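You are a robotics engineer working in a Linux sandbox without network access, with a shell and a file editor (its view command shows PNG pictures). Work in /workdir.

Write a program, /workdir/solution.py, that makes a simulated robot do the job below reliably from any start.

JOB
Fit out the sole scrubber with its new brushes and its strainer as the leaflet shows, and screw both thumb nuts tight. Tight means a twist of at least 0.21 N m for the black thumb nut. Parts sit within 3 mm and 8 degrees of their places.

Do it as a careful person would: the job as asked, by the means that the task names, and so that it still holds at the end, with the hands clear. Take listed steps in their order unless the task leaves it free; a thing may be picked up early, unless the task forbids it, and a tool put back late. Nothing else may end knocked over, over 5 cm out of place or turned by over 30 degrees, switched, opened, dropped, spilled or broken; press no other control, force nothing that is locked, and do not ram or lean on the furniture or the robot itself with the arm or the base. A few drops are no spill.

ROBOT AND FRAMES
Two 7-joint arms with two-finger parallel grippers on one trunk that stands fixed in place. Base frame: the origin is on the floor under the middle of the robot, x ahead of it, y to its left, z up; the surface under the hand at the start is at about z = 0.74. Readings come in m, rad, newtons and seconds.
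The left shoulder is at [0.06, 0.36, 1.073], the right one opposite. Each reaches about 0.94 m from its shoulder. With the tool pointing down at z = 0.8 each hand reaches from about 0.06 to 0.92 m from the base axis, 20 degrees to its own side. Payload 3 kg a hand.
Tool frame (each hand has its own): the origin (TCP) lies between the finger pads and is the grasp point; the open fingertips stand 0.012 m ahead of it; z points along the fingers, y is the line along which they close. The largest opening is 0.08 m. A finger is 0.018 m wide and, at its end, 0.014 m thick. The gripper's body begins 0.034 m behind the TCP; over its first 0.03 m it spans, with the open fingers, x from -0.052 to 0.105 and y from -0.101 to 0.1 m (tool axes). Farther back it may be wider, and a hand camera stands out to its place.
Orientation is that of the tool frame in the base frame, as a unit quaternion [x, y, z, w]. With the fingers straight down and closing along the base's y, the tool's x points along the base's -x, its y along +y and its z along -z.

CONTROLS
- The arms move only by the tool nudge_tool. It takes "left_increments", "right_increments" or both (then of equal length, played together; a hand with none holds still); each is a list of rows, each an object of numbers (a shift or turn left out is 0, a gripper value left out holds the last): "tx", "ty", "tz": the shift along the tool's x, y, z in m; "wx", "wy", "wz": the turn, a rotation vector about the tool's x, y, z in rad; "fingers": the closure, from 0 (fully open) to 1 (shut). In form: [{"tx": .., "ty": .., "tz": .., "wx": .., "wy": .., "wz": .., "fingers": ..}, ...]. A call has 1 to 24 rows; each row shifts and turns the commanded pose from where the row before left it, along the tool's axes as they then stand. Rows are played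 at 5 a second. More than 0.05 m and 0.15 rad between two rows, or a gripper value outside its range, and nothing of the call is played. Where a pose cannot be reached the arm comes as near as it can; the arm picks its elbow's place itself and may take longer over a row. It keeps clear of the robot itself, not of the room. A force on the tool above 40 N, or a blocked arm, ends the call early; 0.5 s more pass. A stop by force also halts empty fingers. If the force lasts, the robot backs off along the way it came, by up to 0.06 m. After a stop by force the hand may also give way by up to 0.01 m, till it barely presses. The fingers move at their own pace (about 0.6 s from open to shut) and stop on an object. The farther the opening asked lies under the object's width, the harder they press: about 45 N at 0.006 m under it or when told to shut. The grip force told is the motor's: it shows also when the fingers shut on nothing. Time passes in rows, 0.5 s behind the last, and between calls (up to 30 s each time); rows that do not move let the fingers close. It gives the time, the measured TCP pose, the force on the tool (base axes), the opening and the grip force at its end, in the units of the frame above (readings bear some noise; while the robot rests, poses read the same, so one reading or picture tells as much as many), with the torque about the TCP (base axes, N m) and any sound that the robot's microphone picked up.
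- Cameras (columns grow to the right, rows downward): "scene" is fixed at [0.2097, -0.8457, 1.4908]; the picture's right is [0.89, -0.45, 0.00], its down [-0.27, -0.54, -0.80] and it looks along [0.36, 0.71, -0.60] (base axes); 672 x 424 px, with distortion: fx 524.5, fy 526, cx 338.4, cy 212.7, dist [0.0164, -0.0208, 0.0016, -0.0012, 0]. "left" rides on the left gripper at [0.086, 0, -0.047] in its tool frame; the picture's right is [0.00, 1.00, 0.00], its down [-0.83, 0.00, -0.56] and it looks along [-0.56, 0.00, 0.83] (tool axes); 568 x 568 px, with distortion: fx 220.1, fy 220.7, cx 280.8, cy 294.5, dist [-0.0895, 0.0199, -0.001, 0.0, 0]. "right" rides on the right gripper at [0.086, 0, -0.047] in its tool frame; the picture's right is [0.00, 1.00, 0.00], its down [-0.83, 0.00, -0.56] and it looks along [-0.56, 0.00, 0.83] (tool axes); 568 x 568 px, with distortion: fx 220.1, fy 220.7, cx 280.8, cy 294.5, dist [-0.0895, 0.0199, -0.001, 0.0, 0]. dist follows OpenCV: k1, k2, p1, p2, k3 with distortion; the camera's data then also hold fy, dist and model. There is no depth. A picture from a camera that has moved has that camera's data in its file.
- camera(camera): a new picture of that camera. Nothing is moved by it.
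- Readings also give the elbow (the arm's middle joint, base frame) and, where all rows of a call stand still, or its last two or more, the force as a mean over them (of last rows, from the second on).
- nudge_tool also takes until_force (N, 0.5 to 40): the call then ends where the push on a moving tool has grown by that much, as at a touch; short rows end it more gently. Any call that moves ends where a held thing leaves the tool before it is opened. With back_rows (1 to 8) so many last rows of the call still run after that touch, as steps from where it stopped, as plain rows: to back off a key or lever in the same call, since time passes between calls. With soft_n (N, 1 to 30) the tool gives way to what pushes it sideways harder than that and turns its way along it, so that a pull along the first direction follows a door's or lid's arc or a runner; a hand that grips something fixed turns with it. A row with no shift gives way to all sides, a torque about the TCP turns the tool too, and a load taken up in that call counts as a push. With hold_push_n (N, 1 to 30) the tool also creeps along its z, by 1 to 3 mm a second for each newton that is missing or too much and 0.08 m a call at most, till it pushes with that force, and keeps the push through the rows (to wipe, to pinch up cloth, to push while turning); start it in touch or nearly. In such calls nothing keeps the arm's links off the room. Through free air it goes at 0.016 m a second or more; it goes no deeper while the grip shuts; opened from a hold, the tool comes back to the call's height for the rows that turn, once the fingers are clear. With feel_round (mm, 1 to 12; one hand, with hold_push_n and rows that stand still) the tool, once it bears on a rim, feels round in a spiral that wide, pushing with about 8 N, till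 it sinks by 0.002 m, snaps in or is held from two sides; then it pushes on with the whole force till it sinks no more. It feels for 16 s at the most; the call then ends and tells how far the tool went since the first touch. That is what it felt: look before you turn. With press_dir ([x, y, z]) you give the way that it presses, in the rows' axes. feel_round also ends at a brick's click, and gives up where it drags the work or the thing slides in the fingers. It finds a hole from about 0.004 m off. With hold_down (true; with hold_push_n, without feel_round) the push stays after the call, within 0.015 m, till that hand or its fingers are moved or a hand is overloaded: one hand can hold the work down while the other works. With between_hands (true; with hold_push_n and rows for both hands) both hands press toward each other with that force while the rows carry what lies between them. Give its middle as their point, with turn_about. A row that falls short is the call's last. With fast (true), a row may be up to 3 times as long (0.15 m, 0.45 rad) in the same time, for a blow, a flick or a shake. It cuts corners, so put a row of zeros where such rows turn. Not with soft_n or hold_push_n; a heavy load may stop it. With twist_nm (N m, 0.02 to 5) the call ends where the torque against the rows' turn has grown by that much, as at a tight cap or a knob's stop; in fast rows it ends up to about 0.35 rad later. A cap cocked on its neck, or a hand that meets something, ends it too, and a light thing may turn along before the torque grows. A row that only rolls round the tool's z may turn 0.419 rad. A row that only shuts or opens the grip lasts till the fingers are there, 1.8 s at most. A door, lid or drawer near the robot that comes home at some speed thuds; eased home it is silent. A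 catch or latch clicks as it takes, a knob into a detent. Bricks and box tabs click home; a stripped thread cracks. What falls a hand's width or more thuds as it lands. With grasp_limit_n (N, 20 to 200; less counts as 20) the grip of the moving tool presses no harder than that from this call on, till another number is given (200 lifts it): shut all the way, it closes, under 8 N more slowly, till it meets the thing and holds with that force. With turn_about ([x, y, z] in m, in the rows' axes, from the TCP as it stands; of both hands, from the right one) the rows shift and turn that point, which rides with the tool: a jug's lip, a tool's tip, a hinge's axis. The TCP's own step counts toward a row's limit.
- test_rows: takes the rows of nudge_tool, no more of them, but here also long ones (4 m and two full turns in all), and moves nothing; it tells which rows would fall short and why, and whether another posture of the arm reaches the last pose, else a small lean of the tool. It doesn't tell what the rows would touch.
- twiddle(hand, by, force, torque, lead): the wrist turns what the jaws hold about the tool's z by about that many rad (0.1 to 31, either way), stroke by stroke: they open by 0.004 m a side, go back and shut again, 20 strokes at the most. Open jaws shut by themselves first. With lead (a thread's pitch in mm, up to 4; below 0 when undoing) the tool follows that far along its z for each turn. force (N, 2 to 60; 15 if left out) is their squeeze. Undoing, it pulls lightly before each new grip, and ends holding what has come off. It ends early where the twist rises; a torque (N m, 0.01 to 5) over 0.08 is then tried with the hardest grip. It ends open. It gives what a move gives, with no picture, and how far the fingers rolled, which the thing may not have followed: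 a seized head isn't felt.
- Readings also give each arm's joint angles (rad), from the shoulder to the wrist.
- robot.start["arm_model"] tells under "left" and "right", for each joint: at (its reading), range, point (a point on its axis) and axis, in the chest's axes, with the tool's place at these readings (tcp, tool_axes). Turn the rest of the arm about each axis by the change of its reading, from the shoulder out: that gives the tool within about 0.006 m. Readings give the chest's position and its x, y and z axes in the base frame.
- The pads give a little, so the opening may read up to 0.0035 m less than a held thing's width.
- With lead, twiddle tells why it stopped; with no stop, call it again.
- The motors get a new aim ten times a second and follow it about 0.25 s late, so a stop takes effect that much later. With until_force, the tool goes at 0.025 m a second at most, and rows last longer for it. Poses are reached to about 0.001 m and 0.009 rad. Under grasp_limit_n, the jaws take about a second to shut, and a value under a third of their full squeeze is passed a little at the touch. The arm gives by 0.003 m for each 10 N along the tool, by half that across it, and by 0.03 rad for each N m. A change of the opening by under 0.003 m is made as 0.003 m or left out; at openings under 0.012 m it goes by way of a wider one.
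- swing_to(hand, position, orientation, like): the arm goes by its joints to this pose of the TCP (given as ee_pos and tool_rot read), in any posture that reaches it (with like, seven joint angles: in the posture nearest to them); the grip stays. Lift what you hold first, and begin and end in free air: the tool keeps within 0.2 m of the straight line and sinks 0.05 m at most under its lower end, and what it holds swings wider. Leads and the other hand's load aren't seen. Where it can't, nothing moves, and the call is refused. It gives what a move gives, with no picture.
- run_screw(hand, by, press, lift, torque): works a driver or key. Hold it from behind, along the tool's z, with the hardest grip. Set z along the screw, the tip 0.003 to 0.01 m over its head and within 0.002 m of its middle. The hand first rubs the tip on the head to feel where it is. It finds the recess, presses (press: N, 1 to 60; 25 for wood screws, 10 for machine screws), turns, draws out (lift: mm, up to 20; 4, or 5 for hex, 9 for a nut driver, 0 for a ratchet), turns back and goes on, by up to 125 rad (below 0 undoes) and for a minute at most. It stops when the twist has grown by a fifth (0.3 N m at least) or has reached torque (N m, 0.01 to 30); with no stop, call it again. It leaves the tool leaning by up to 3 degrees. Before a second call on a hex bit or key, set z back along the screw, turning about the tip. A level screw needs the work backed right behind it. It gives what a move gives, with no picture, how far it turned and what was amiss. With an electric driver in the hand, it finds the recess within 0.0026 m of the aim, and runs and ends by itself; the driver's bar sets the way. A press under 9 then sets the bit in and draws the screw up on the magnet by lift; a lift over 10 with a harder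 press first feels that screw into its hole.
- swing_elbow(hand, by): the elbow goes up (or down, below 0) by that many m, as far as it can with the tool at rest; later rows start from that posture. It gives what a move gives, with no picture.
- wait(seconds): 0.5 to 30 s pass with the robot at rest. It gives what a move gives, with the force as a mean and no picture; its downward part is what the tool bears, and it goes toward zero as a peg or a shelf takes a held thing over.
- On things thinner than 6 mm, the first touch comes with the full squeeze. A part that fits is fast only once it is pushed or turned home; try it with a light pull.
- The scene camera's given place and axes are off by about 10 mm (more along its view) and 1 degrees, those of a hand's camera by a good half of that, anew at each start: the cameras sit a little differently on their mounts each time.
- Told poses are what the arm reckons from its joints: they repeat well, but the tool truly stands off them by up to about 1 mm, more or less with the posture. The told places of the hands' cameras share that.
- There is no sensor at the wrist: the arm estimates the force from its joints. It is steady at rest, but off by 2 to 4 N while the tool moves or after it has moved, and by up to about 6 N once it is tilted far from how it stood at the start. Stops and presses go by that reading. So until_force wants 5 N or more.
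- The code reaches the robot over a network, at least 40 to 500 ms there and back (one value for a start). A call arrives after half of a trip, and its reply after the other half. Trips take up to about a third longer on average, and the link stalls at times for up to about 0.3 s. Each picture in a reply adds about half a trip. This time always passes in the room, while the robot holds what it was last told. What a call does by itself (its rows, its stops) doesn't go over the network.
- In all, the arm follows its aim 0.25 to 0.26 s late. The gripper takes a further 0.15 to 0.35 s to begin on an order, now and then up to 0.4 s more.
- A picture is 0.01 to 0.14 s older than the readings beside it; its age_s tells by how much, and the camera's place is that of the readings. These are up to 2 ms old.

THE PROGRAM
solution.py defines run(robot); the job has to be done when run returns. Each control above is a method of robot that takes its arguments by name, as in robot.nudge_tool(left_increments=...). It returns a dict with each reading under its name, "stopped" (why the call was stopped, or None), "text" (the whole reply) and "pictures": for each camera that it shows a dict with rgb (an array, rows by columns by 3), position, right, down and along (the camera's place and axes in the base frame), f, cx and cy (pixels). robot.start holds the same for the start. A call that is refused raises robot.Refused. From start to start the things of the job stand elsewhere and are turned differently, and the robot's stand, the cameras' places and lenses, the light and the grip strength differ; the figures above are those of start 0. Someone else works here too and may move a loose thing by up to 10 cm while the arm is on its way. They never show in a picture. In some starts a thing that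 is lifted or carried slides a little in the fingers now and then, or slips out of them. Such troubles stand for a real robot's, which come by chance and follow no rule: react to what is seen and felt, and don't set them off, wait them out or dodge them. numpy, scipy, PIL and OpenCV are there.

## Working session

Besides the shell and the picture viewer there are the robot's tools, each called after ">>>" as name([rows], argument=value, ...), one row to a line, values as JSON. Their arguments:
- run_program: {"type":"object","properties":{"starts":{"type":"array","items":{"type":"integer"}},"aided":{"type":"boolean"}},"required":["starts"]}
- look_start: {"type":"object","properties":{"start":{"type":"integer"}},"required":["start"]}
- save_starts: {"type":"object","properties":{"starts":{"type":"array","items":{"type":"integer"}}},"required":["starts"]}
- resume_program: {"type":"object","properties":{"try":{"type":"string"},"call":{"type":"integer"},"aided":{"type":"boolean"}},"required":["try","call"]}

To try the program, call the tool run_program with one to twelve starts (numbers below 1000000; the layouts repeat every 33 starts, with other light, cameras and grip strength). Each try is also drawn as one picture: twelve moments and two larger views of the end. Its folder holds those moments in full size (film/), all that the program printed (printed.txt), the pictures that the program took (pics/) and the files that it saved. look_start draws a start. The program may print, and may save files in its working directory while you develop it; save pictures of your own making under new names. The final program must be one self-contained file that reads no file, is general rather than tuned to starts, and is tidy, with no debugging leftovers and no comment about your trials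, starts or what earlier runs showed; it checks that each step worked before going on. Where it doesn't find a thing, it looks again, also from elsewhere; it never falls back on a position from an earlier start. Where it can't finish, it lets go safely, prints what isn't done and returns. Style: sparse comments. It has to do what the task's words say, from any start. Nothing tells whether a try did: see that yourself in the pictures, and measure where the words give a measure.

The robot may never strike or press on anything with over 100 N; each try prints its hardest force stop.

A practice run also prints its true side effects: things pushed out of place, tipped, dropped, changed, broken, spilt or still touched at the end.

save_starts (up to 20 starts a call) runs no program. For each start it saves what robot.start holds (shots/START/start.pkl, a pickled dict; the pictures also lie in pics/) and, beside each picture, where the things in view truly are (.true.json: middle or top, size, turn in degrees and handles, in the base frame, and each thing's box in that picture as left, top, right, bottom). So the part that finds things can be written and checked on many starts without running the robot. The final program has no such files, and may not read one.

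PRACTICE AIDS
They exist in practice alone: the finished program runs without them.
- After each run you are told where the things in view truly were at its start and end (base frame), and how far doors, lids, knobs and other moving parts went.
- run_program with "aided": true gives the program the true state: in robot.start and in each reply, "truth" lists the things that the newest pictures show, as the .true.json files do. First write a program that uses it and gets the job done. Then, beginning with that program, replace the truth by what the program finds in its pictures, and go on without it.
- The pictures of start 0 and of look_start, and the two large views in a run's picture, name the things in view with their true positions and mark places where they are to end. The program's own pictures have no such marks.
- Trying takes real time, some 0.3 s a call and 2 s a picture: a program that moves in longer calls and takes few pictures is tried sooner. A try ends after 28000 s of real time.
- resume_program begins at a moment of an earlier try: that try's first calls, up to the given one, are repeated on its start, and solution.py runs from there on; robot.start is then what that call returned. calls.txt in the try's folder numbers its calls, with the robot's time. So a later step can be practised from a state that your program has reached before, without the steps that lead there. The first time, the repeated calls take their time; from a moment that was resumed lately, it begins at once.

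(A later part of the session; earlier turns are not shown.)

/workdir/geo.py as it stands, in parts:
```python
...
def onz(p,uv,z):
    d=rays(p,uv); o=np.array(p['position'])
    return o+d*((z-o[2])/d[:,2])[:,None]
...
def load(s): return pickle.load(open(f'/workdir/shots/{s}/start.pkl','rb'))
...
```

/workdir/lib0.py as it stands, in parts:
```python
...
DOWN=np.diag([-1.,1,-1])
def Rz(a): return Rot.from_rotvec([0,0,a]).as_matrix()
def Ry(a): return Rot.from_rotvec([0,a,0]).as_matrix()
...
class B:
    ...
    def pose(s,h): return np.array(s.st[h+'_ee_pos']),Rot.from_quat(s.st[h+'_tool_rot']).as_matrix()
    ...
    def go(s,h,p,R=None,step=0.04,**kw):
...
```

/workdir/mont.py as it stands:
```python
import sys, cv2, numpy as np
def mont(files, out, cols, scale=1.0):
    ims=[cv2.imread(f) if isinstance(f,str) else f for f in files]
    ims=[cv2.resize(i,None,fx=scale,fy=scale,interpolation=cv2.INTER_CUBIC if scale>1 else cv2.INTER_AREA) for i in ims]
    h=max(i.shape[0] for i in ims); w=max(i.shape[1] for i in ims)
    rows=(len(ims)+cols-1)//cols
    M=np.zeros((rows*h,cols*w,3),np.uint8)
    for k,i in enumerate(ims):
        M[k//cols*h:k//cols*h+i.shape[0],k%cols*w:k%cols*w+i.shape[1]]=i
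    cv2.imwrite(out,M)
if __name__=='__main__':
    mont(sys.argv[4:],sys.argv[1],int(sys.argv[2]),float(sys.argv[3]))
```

View /workdir/v/a.png

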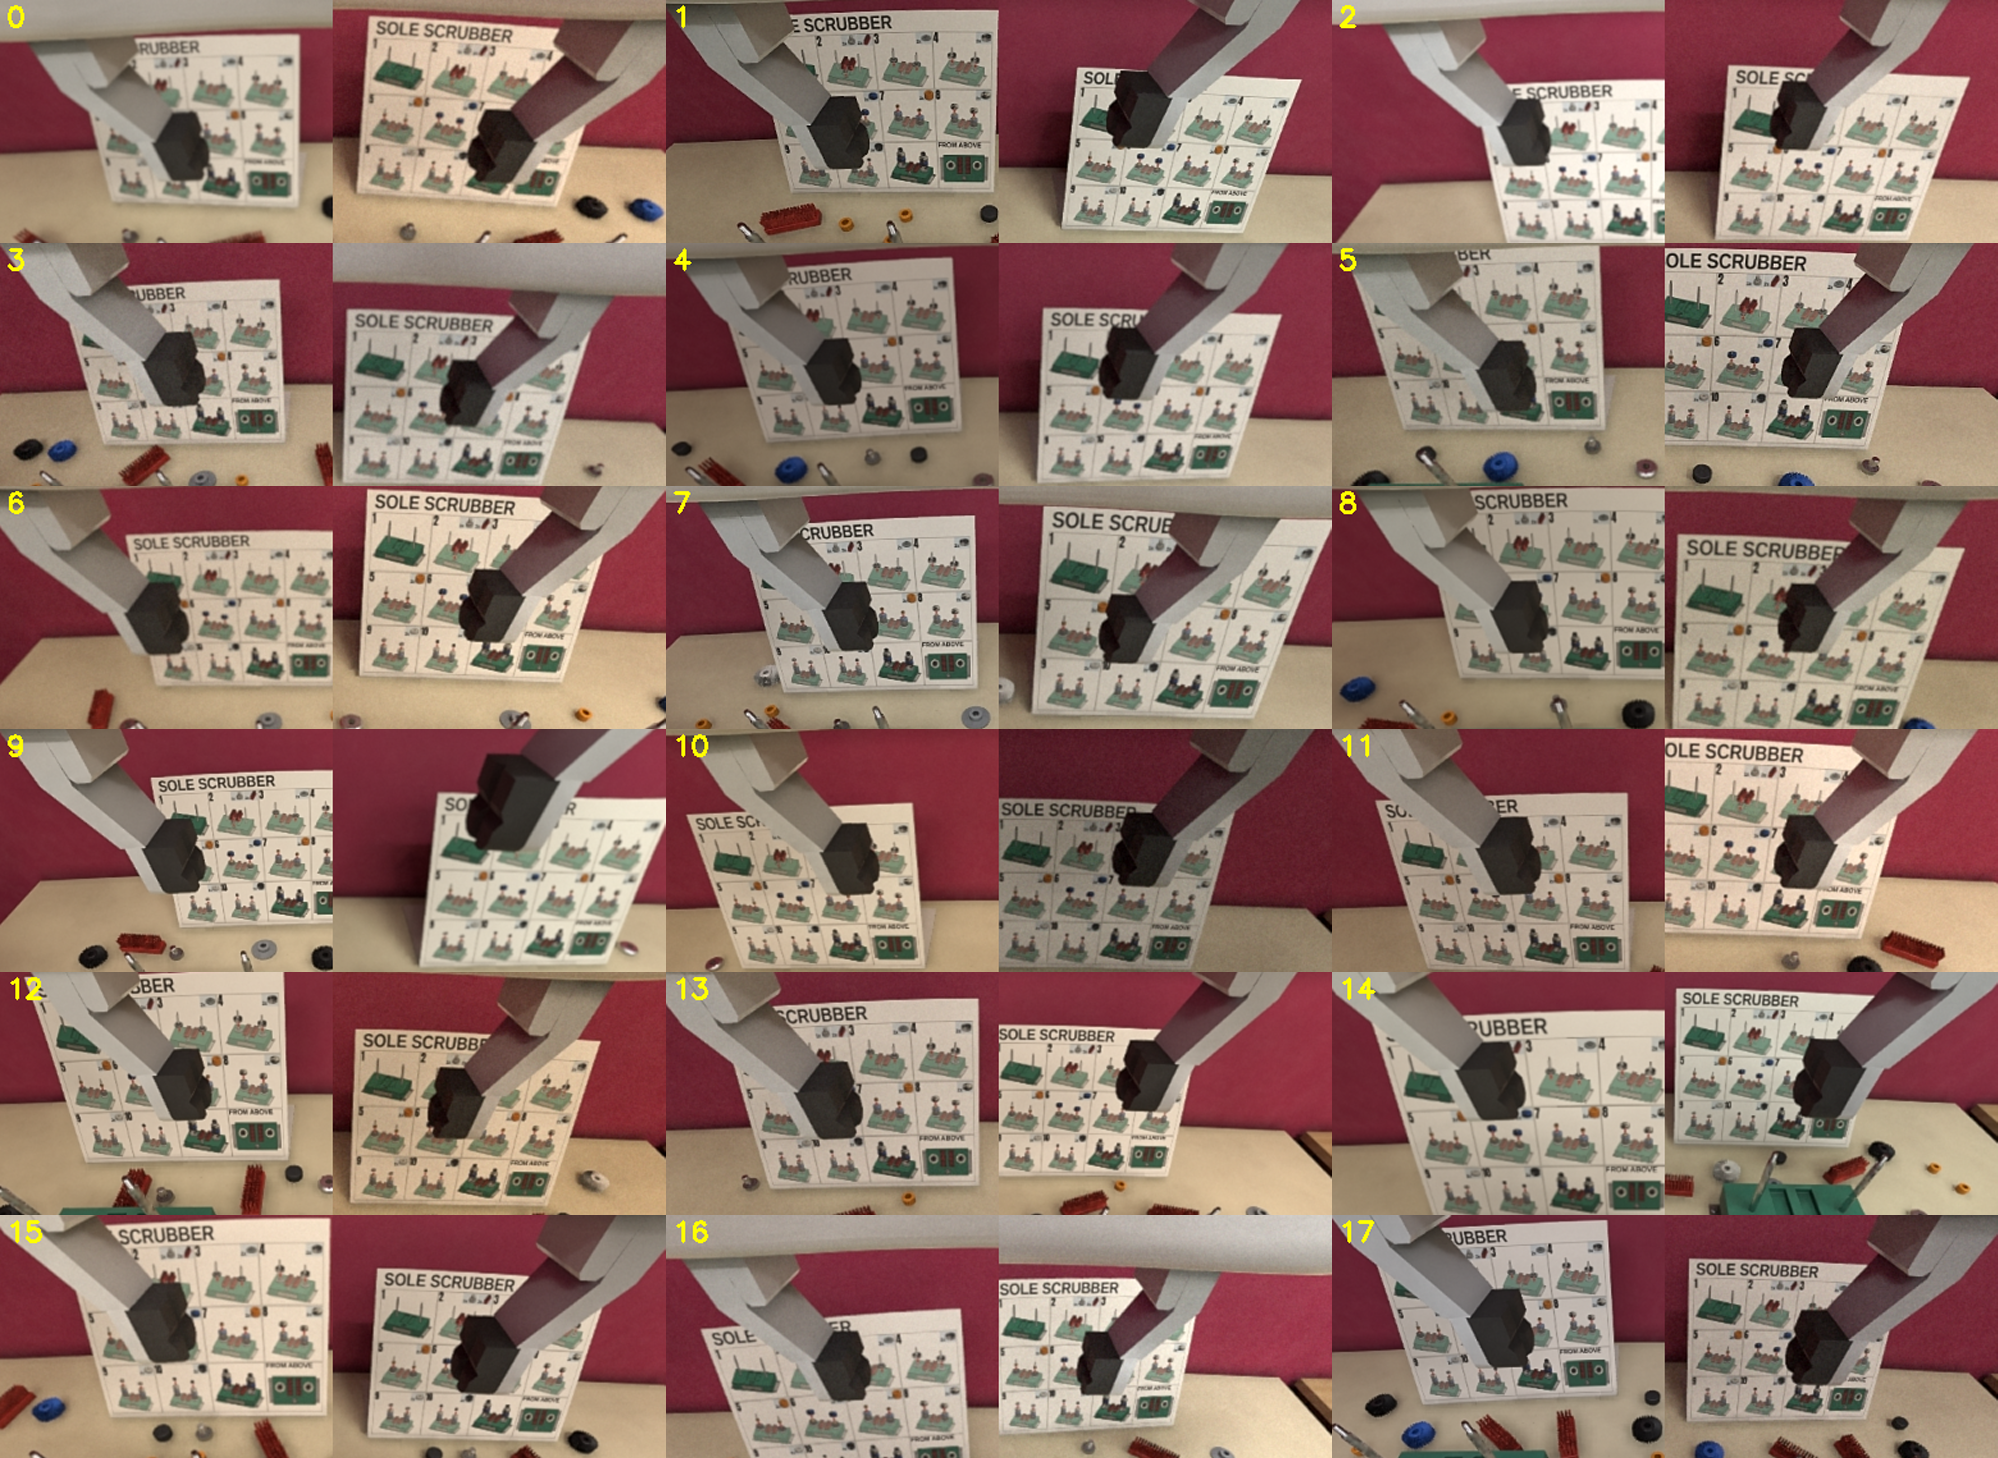

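View /workdir/v/b.png

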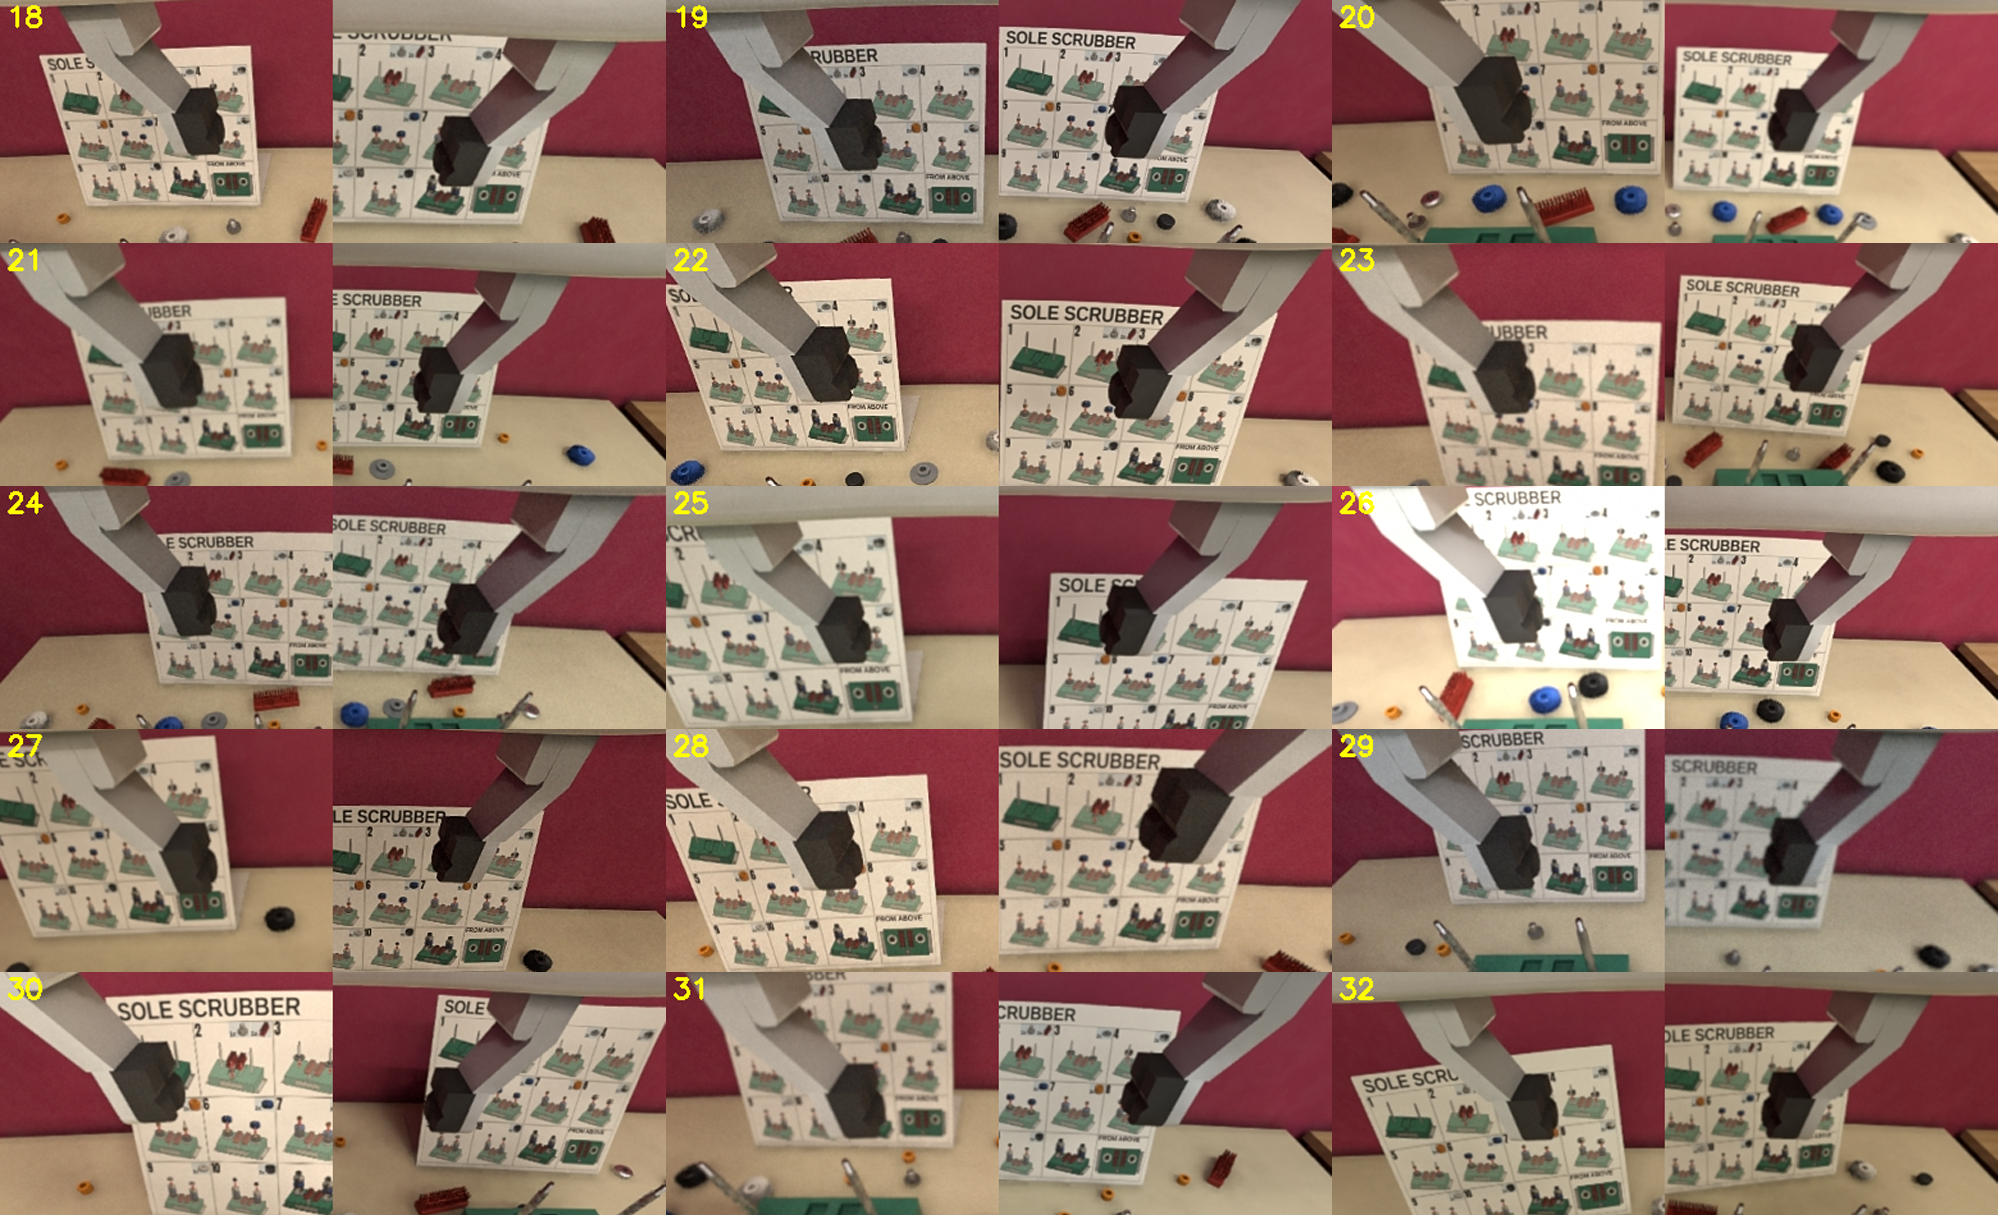

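```bash
cd /workdir && cat > q.py <<'E'
from geo import *
from scipy.spatial.transform import Rotation as Rot
for s in range(33):
    st=load(s); o=[]
    for c in ('right','left'):
        p=st['pictures'][c]; im=p['rgb'].astype(int)
        m=((im[...,1]>im[...,0]*1.25+5)&(im[...,1]>im[...,2])).astype(np.uint8)
        n,l,stt,ce=cv2.connectedComponentsWithStats(m); k=1+stt[1:,4].argmax()
        v,u=np.nonzero(l==k); X=onz(p,np.c_[u,v],0.79)
        r=cv2.minAreaRect(X[:,:2].astype(np.float32))
        R=Rot.from_quat(st[c+'_tool_rot']).as_matrix()
        o.append((np.round(r[0],3),round((r[2]+45)%90-45,1),np.round(R.T@(p['position']-st[c+'_ee_pos']),3),np.round(R.T@p['along'],2)))
    print(s,*o[0],'|',*o[1])
E
python3 q.py; python3 -c "
import json
for t in json.load(open('/workdir/shots/1/pics/000_scene.true.json'))['things']: print(t['name'],t['centre'],t['yaw'])
from geo import *
p=load(1)['pictures']
print(onz(p['right'],[(340,178),(275,330),(270,348)],0.748),onz(p['left'],[(316,198),(229,320)],0.748))
"
```

```text
0 [ 0.657 -0.018] -0.1 [ 0.085  0.    -0.048] [-0.56 -0.    0.83] | [ 0.653 -0.006] -0.1 [ 0.086  0.002 -0.047] [-0.56 -0.    0.83]
1 [ 0.61  -0.151] -0.2 [ 0.085  0.    -0.047] [-0.56 -0.    0.83] | [ 0.615 -0.144] 0.7 [ 0.086  0.001 -0.047] [-0.56  0.    0.83]
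2 [ 0.617 -0.159] -0.4 [ 0.086 -0.001 -0.048] [-0.56 -0.    0.83] | [ 0.623 -0.15 ] 0.1 [ 0.085  0.001 -0.047] [-0.56 -0.    0.83]
3 [0.611 0.087] -0.3 [ 0.086 -0.001 -0.048] [-0.56 -0.    0.83] | [0.613 0.103] -0.8 [ 0.084 -0.    -0.047] [-0.56 -0.    0.83]
4 [0.612 0.04 ] -0.4 [ 0.086 -0.    -0.048] [-0.56  0.    0.83] | [0.617 0.051] 0.3 [ 0.085  0.    -0.047] [-0.56  0.    0.83]
5 [0.612 0.04 ] -0.7 [ 0.086  0.    -0.048] [-0.56 -0.    0.83] | [0.616 0.041] 0.7 [ 0.087  0.    -0.047] [-0.56 -0.    0.83]
6 [ 0.661 -0.094] -0.1 [ 0.086 -0.001 -0.047] [-0.56  0.    0.83] | [ 0.66  -0.105] -0.3 [ 0.084  0.001 -0.047] [-0.56 -0.    0.83]
7 [ 0.611 -0.06 ] 0.3 [ 0.085  0.    -0.047] [-0.56 -0.    0.83] | [ 0.605 -0.042] -0.5 [ 0.087  0.    -0.047] [-0.56 -0.    0.83]
8 [ 0.613 -0.051] -0.5 [ 0.085  0.    -0.048] [-0.56  0.    0.83] | [ 0.613 -0.051] -0.7 [ 0.086  0.002 -0.047] [-0.56  0.    0.83]
9 [ 0.608 -0.054] -0.2 [ 0.086  0.    -0.048] [-0.56  0.    0.83] | [ 0.608 -0.068] 0.2 [ 0.087 -0.001 -0.047] [-0.56  0.    0.83]
10 [0.616 0.029] -0.3 [ 0.086  0.    -0.048] [-0.56 -0.    0.83] | [0.608 0.046] 0.1 [ 0.087 -0.    -0.047] [-0.56  0.    0.83]
11 [ 0.611 -0.055] 0.1 [ 0.085  0.    -0.047] [-0.56  0.    0.83] | [ 0.615 -0.046] 0.4 [ 0.086  0.001 -0.047] [-0.56  0.    0.83]
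12 [0.622 0.14 ] -0.3 [ 0.086 -0.    -0.048] [-0.56 -0.    0.83] | [0.616 0.157] -0.0 [ 0.085  0.001 -0.047] [-0.56  0.    0.83]
13 [ 0.607 -0.051] -0.8 [ 0.085  0.001 -0.048] [-0.56 -0.    0.83] | [ 0.614 -0.053] -0.0 [ 0.087  0.    -0.047] [-0.56 -0.    0.83]
14 [0.614 0.154] -0.0 [ 0.086  0.001 -0.048] [-0.56 -0.    0.83] | [0.613 0.142] -0.8 [ 0.087  0.001 -0.047] [-0.56 -0.    0.83]
15 [0.612 0.051] -0.4 [ 0.086 -0.    -0.048] [-0.56  0.    0.83] | [0.599 0.048] -1.2 [ 0.085 -0.001 -0.047] [-0.56 -0.    0.83]
16 [ 0.609 -0.007] 0.1 [ 0.086 -0.    -0.047] [-0.56  0.    0.83] | [0.61  0.013] -0.0 [ 0.086  0.001 -0.047] [-0.56  0.    0.83]
17 [0.612 0.097] 0.1 [ 0.086 -0.    -0.047] [-0.56  0.    0.83] | [0.61  0.102] 0.2 [ 0.085  0.001 -0.047] [-0.56  0.    0.83]
18 [0.622 0.028] -1.9 [ 0.086  0.    -0.048] [-0.56  0.    0.83] | [0.604 0.052] 0.2 [ 0.088 -0.001 -0.046] [-0.56  0.    0.83]
19 [0.611 0.043] -0.3 [ 0.086  0.    -0.048] [-0.56  0.    0.83] | [0.61  0.054] -0.0 [ 0.087  0.    -0.047] [-0.56  0.    0.83]
20 [ 0.665 -0.05 ] -0.5 [ 0.086 -0.    -0.048] [-0.56 -0.    0.83] | [ 0.669 -0.046] 0.2 [ 0.086  0.001 -0.047] [-0.56  0.    0.83]
21 [ 0.608 -0.055] 0.4 [ 0.085  0.    -0.048] [-0.56 -0.    0.83] | [ 0.61  -0.035] 0.2 [ 0.086  0.001 -0.047] [-0.56 -0.    0.83]
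22 [ 0.614 -0.051] -0.9 [ 0.086 -0.    -0.047] [-0.56  0.    0.83] | [ 0.604 -0.053] -0.2 [ 0.085 -0.001 -0.047] [-0.56 -0.    0.83]
23 [0.609 0.148] 0.8 [ 0.086  0.    -0.047] [-0.56 -0.    0.83] | [0.606 0.15 ] -0.3 [ 0.087 -0.001 -0.047] [-0.56 -0.    0.83]
24 [0.619 0.152] -0.9 [ 0.086 -0.    -0.048] [-0.56  0.    0.83] | [0.605 0.156] -0.3 [ 0.084 -0.001 -0.047] [-0.56  0.    0.83]
25 [ 0.614 -0.061] 0.3 [ 0.086 -0.    -0.048] [-0.56 -0.    0.83] | [ 0.615 -0.049] -0.1 [ 0.085 -0.001 -0.047] [-0.56 -0.    0.83]
26 [ 0.609 -0.051] 0.2 [ 0.085  0.    -0.047] [-0.56 -0.    0.83] | [ 0.607 -0.048] 0.0 [ 0.086  0.001 -0.047] [-0.56  0.    0.83]
27 [0.611 0.029] -0.6 [ 0.086 -0.    -0.048] [-0.56  0.    0.83] | [0.629 0.048] 0.6 [ 0.085 -0.001 -0.047] [-0.56  0.    0.83]
28 [0.607 0.049] 0.2 [ 0.086  0.    -0.047] [-0.56  0.    0.83] | [0.604 0.039] 0.3 [ 0.086  0.001 -0.047] [-0.56  0.    0.83]
29 [ 0.61  -0.056] -0.6 [ 0.086 -0.    -0.048] [-0.56  0.    0.83] | [ 0.619 -0.041] 0.4 [ 0.085  0.    -0.047] [-0.56 -0.    0.83]
30 [0.611 0.053] -0.5 [ 0.086 -0.    -0.047] [-0.56  0.    0.83] | [0.625 0.066] 1.0 [ 0.085 -0.001 -0.047] [-0.56  0.    0.83]
31 [0.609 0.039] -0.9 [ 0.086  0.    -0.047] [-0.56  0.    0.83] | [0.614 0.047] -0.2 [ 0.086 -0.001 -0.047] [-0.56  0.    0.83]
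32 [0.617 0.083] 0.1 [ 0.086  0.001 -0.048] [-0.56  0.    0.83] | [0.608 0.106] -0.5 [ 0.087 -0.001 -0.047] [-0.56  0.    0.83]
splash disc [0.684, 0.032, 0.747] 176.0
black brush ring [0.473, 0.153, 0.75] 92.0
orange spacer [0.785, -0.076, 0.747] 8.0
blue brush ring [0.512, 0.029, 0.75] -40.0
orange spacer [0.631, 0.284, 0.747] -126.0
white brush ring [0.658, 0.133, 0.75] 54.0
clamp flange [0.773, 0.328, 0.746] 12.0
red strip brush [0.792, 0.03, 0.757] -165.0
splash disc [0.467, -0.078, 0.747] 175.0
black brush ring [0.44, -0.474, 0.75] 145.0
orange spacer [0.743, -0.169, 0.747] -65.0
blue brush ring [0.594, -0.399, 0.75] 143.0
orange spacer [0.806, -0.184, 0.747] -96.0
white brush ring [0.665, -0.538, 0.75] -52.0
clamp flange [0.772, -0.464, 0.746] 1.0
red strip brush [0.703, -0.377, 0.757] 125.0
[[ 0.48130155 -0.23095765  0.748     ]
 [ 0.80388569 -0.33783829  0.748     ]
 [ 0.86597604 -0.35142105  0.748     ]] [[0.56539716 0.28724463 0.748     ]
 [0.88237492 0.07332221 0.748     ]]
```

```bash
cd /workdir && cat lib0.py > solution.py; cat >> solution.py <<'E'
def run(robot):
    b=B(robot)
    h='right'
    b.go('left',[0.45,0.42,1.1])
    n=[0]
    def view(p,R,name):
        b.go(h,p,R)
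        r=b.r.camera(camera=h); q=r['pictures'][h]; q['tcp'],q['R']=b.pose(h); q['gap']=b.st[h+'_finger_gap']
        pickle.dump(q,open(name+'.pkl','wb'))
    c=np.array([0.612,-0.148,0])
    for i,(dx,dy,z,yaw,tilt) in enumerate([(0,0,1.0,0,0),(0.03,0,0.98,0,0.35),(0,0,0.98,0.8,0.2),(0,0,0.98,1.57,0.2),(0,0,0.98,-0.8,0.2),(0,0,0.98,-1.57,0.2),(0,0,0.98,-2.6,0.0),(0,-0.08,0.96,0,0),(0.02,-0.08,0.95,0,0),(-0.1,0,0.97,0,-0.3),(-0.1,0,0.88,0,-0.3),(-0.06,0,0.85,0,0)]):
        view(c+[dx,dy,z],Rz(yaw)@Ry(tilt)@DOWN,'B%02d'%i)
    b.go(h,[0.5,-0.23,0.95],DOWN)
    for nm,xy in [('strainer',(0.481,-0.231)),('disc',(0.467,-0.078)),('black',(0.44,-0.474)),('blue',(0.594,-0.399)),('white',(0.665,-0.538)),('flange',(0.772,-0.464)),('strip',(0.703,-0.377)),('nut',(0.804,-0.338))]:
        x,y=xy
        if nm in('strainer','disc'): x-=0.0
        view([x+0.03,y,0.86],DOWN,nm+'0')
        view([x+0.0,y,0.80],DOWN,nm+'1')
        view([x-0.02,y,0.79],Ry(-0.25)@DOWN,nm+'2')
        b.go(h,[x,y,0.86],DOWN)
    b.go(h,[0.6,-0.36,1.05],DOWN)
    b.go(h,[0.75,-0.3,1.05],Ry(-0.6)@DOWN)
    view([0.9,-0.25,0.98],Ry(-0.6)@DOWN,'leaf0')
    view([0.88,-0.15,0.98],Ry(-0.6)@DOWN,'leaf1')
    b.go(h,[0.6,-0.36,1.05],DOWN)
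    h='left'
    view([0.65,0.284,0.86],DOWN,'spacer0')
    view([0.631,0.284,0.79],DOWN,'spacer1')
    view([0.611,0.284,0.785],Ry(-0.25)@DOWN,'spacer2')
    b.go(h,[0.6,0.3,1.0],DOWN)
E
```

```text
(no output)
```

>>> run_program(starts=[1])

```text
start 1: the program ran to its end; ended at 128 s after 96 calls; force stops 0; side effects: none; picture: runs/004_start1/film.png
truly, at the start (base frame, m): splash disc middle [0.684, 0.032, 0.747], turned 176.0 degrees; black brush ring middle [0.473, 0.153, 0.75], turned 92.0 degrees; orange spacer middle [0.785, -0.076, 0.747], turned 8.0 degrees; blue brush ring middle [0.512, 0.029, 0.75], turned -40.0 degrees; orange spacer middle [0.631, 0.284, 0.747], turned -126.0 degrees; white brush ring middle [0.658, 0.133, 0.75], turned 54.0 degrees; clamp flange middle [0.773, 0.328, 0.746], turned 12.0 degrees; red strip brush middle [0.792, 0.03, 0.757], turned -165.0 degrees; splash disc middle [0.467, -0.078, 0.747], turned 175.0 degrees; black brush ring middle [0.44, -0.474, 0.75], turned 145.0 degrees; orange spacer middle [0.743, -0.169, 0.747], turned -65.0 degrees; blue brush ring middle [0.594, -0.399, 0.75], turned 143.0 degrees; orange spacer middle [0.806, -0.184, 0.747], turned -96.0 degrees; white brush ring middle [0.665, -0.538, 0.75], turned -52.0 degrees; clamp flange middle [0.772, -0.464, 0.746], turned 1.0 degrees; red strip brush middle [0.703, -0.377, 0.757], turned 125.0 degrees
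truly, at the end (base frame, m): splash disc middle [0.684, 0.032, 0.747], turned 176.0 degrees; black brush ring middle [0.473, 0.153, 0.75], turned 92.0 degrees; orange spacer middle [0.785, -0.076, 0.747], turned 8.0 degrees; blue brush ring middle [0.512, 0.029, 0.75], turned -40.0 degrees; orange spacer middle [0.631, 0.284, 0.747], turned -126.0 degrees; white brush ring middle [0.658, 0.133, 0.75], turned 54.0 degrees; clamp flange middle [0.773, 0.328, 0.746], turned 12.0 degrees; red strip brush middle [0.792, 0.03, 0.757], turned -165.0 degrees; splash disc middle [0.467, -0.078, 0.747], turned 175.0 degrees; black brush ring middle [0.44, -0.474, 0.75], turned 145.0 degrees; orange spacer middle [0.743, -0.169, 0.747], turned -65.0 degrees; blue brush ring middle [0.594, -0.399, 0.75], turned 143.0 degrees; orange spacer middle [0.806, -0.184, 0.747], turned -96.0 degrees; white brush ring middle [0.665, -0.538, 0.75], turned -52.0 degrees; clamp flange middle [0.772, -0.464, 0.746], turned 1.0 degrees; red strip brush middle [0.703, -0.377, 0.757], turned 125.0 degrees
 0.6, 0.5] t 76.1 []
go right [ 0.665 -0.538  0.8  ] err [ 0.7 -0.8  0.8] [0.    0.002 0.002] F [0.3, 1.3, 0.2] t 78.1 []
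go right [ 0.645 -0.538  0.79 ] err [ 0.2  0.  -0.3] [-0.0032 -0.0066 -0.0065] F [1.5, 0.7, -0.9] t 80.0 []
go right [ 0.665 -0.538  0.86 ] err [-0.5  0.3 -0.9] [0.002 0.    0.   ] F [2.5, 0.5, 0.4] t 82.0 []
go right [ 0.802 -0.464  0.86 ] err [-0.1 -0.4  0.1] [0.    0.004 0.   ] F [2.2, 1.4, -0.3] t 83.7 []
go right [ 0.772 -0.464  0.8  ] err [0.  0.1 0.8] [0.002 0.    0.   ] F [1.9, 1.3, 0.8] t 85.6 []
go right [ 0.752 -0.464  0.79 ] err [ 0.1 -0.3 -0.6] [-0.0025 -0.0027  0.0037] F [1.8, 0.4, 0.3] t 87.6 []
go right [ 0.772 -0.464  0.86 ] err [0.1 0.3 0.8] [-0.002  0.004 -0.004] F [1.5, -0.3, -0.2] t 89.5 []
go right [ 0.733 -0.377  0.86 ] err [ 0.5  0.  -0.6] [ 0.004 -0.002  0.006] F [0.5, 1.3, -0.2] t 91.8 []
go right [ 0.703 -0.377  0.8  ] err [0.2 0.1 0. ] [ 0.004 -0.002 -0.004] F [0.4, 0.9, 0.0] t 94.5 []
go right [ 0.683 -0.377  0.79 ] err [ 0.   0.1 -0.4] [-0.0045  0.0013  0.0035] F [1.1, 1.7, -0.3] t 96.5 []
go right [ 0.703 -0.377  0.86 ] err [-0.8 -0.2  0.5] [-0.006 -0.002 -0.002] F [0.7, -0.3, 0.4] t 98.6 []
go right [ 0.834 -0.338  0.86 ] err [-0.  -0.7 -1. ] [ 0.004  0.004 -0.004] F [0.9, 0.7, -0.3] t 100.4 []
go right [ 0.804 -0.338  0.8  ] err [0.1 0.3 1. ] [ 0.006 -0.002 -0.004] F [-0.1, 1.7, 0.7] t 102.4 []
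go right [ 0.784 -0.338  0.79 ] err [ 0.2  0.2 -0.7] [0.0012 0.0013 0.0062] F [1.1, 0.9, 0.3] t 104.3 []
go right [ 0.804 -0.338  0.86 ] err [-0.2  1.1  1.1] [-0.01  -0.002  0.002] F [1.3, 2.2, -0.2] t 106.3 []
go right [ 0.6  -0.36  1.05] err [ 0.8 -1.4 -0.9] [ 0.002 -0.006  0.002] F [-1.0, 1.5, -0.5] t 108.6 []
go right [ 0.75 -0.3   1.05] err [-1.1  0.  -0.7] [ 0.0025  0.0115 -0.0013] F [1.2, 0.4, 0.2] t 110.5 []
go right [ 0.9  -0.25  0.98] err [ 1.3 -0.9  0.5] [-0.0013 -0.003  -0.0025] F [0.7, 1.3, -0.7] t 112.6 []
go right [ 0.88 -0.15  0.98] err [-0.3 -0.5 -0.6] [-0.0026 -0.003  -0.005 ] F [0.8, 0.4, -0.4] t 114.7 []
go right [ 0.6  -0.36  1.05] err [ 0.9 -1.2  0.5] [ 0.006 -0.002  0.008] F [2.0, 1.4, 1.2] t 118.2 []
go left [0.65  0.284 0.86 ] err [-0.1 -0.2  0. ] [0.002 0.004 0.   ] F [-1.0, 1.8, 0.3] t 120.9 []
go left [0.631 0.284 0.79 ] err [0.2 0.3 1. ] [-0.004 -0.006  0.   ] F [-0.3, 0.5, 0.7] t 122.9 []
go left [0.611 0.284 0.785] err [ 0.5  1.  -0.3] [0.0015 0.0033 0.0042] F [-0.8, 0.7, 0.3] t 124.8 []
go left [0.6 0.3 1. ] err [-0.2 -0.6 -0.5] [ 0.    -0.006 -0.004] F [-1.0, 1.4, -1.2] t 127.6 []
```

```bash
cd /workdir && python3 -c "
import pickle,cv2
from mont import mont
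L=lambda n: pickle.load(open(f'runs/004_start1/{n}.pkl','rb'))['rgb'][:,:,::-1].copy()
mont([L('B%02d'%i)[:470] for i in range(12)],'v/a.png',4,0.88)
mont([L('leaf0')[::-1,::-1][150:450,60:500].copy(),L('leaf1')[::-1,::-1][150:450,60:500].copy()],'v/b.png',1,3)
ims=[]
for n in ['strainer','disc','black','white','flange','strip','nut','spacer']:
    ims+= [L(n+'1')[170:370,165:405],L(n+'2')[170:370,165:405]]
mont(ims,'v/c.png',4,2)
"
```

```text
(no output)
```

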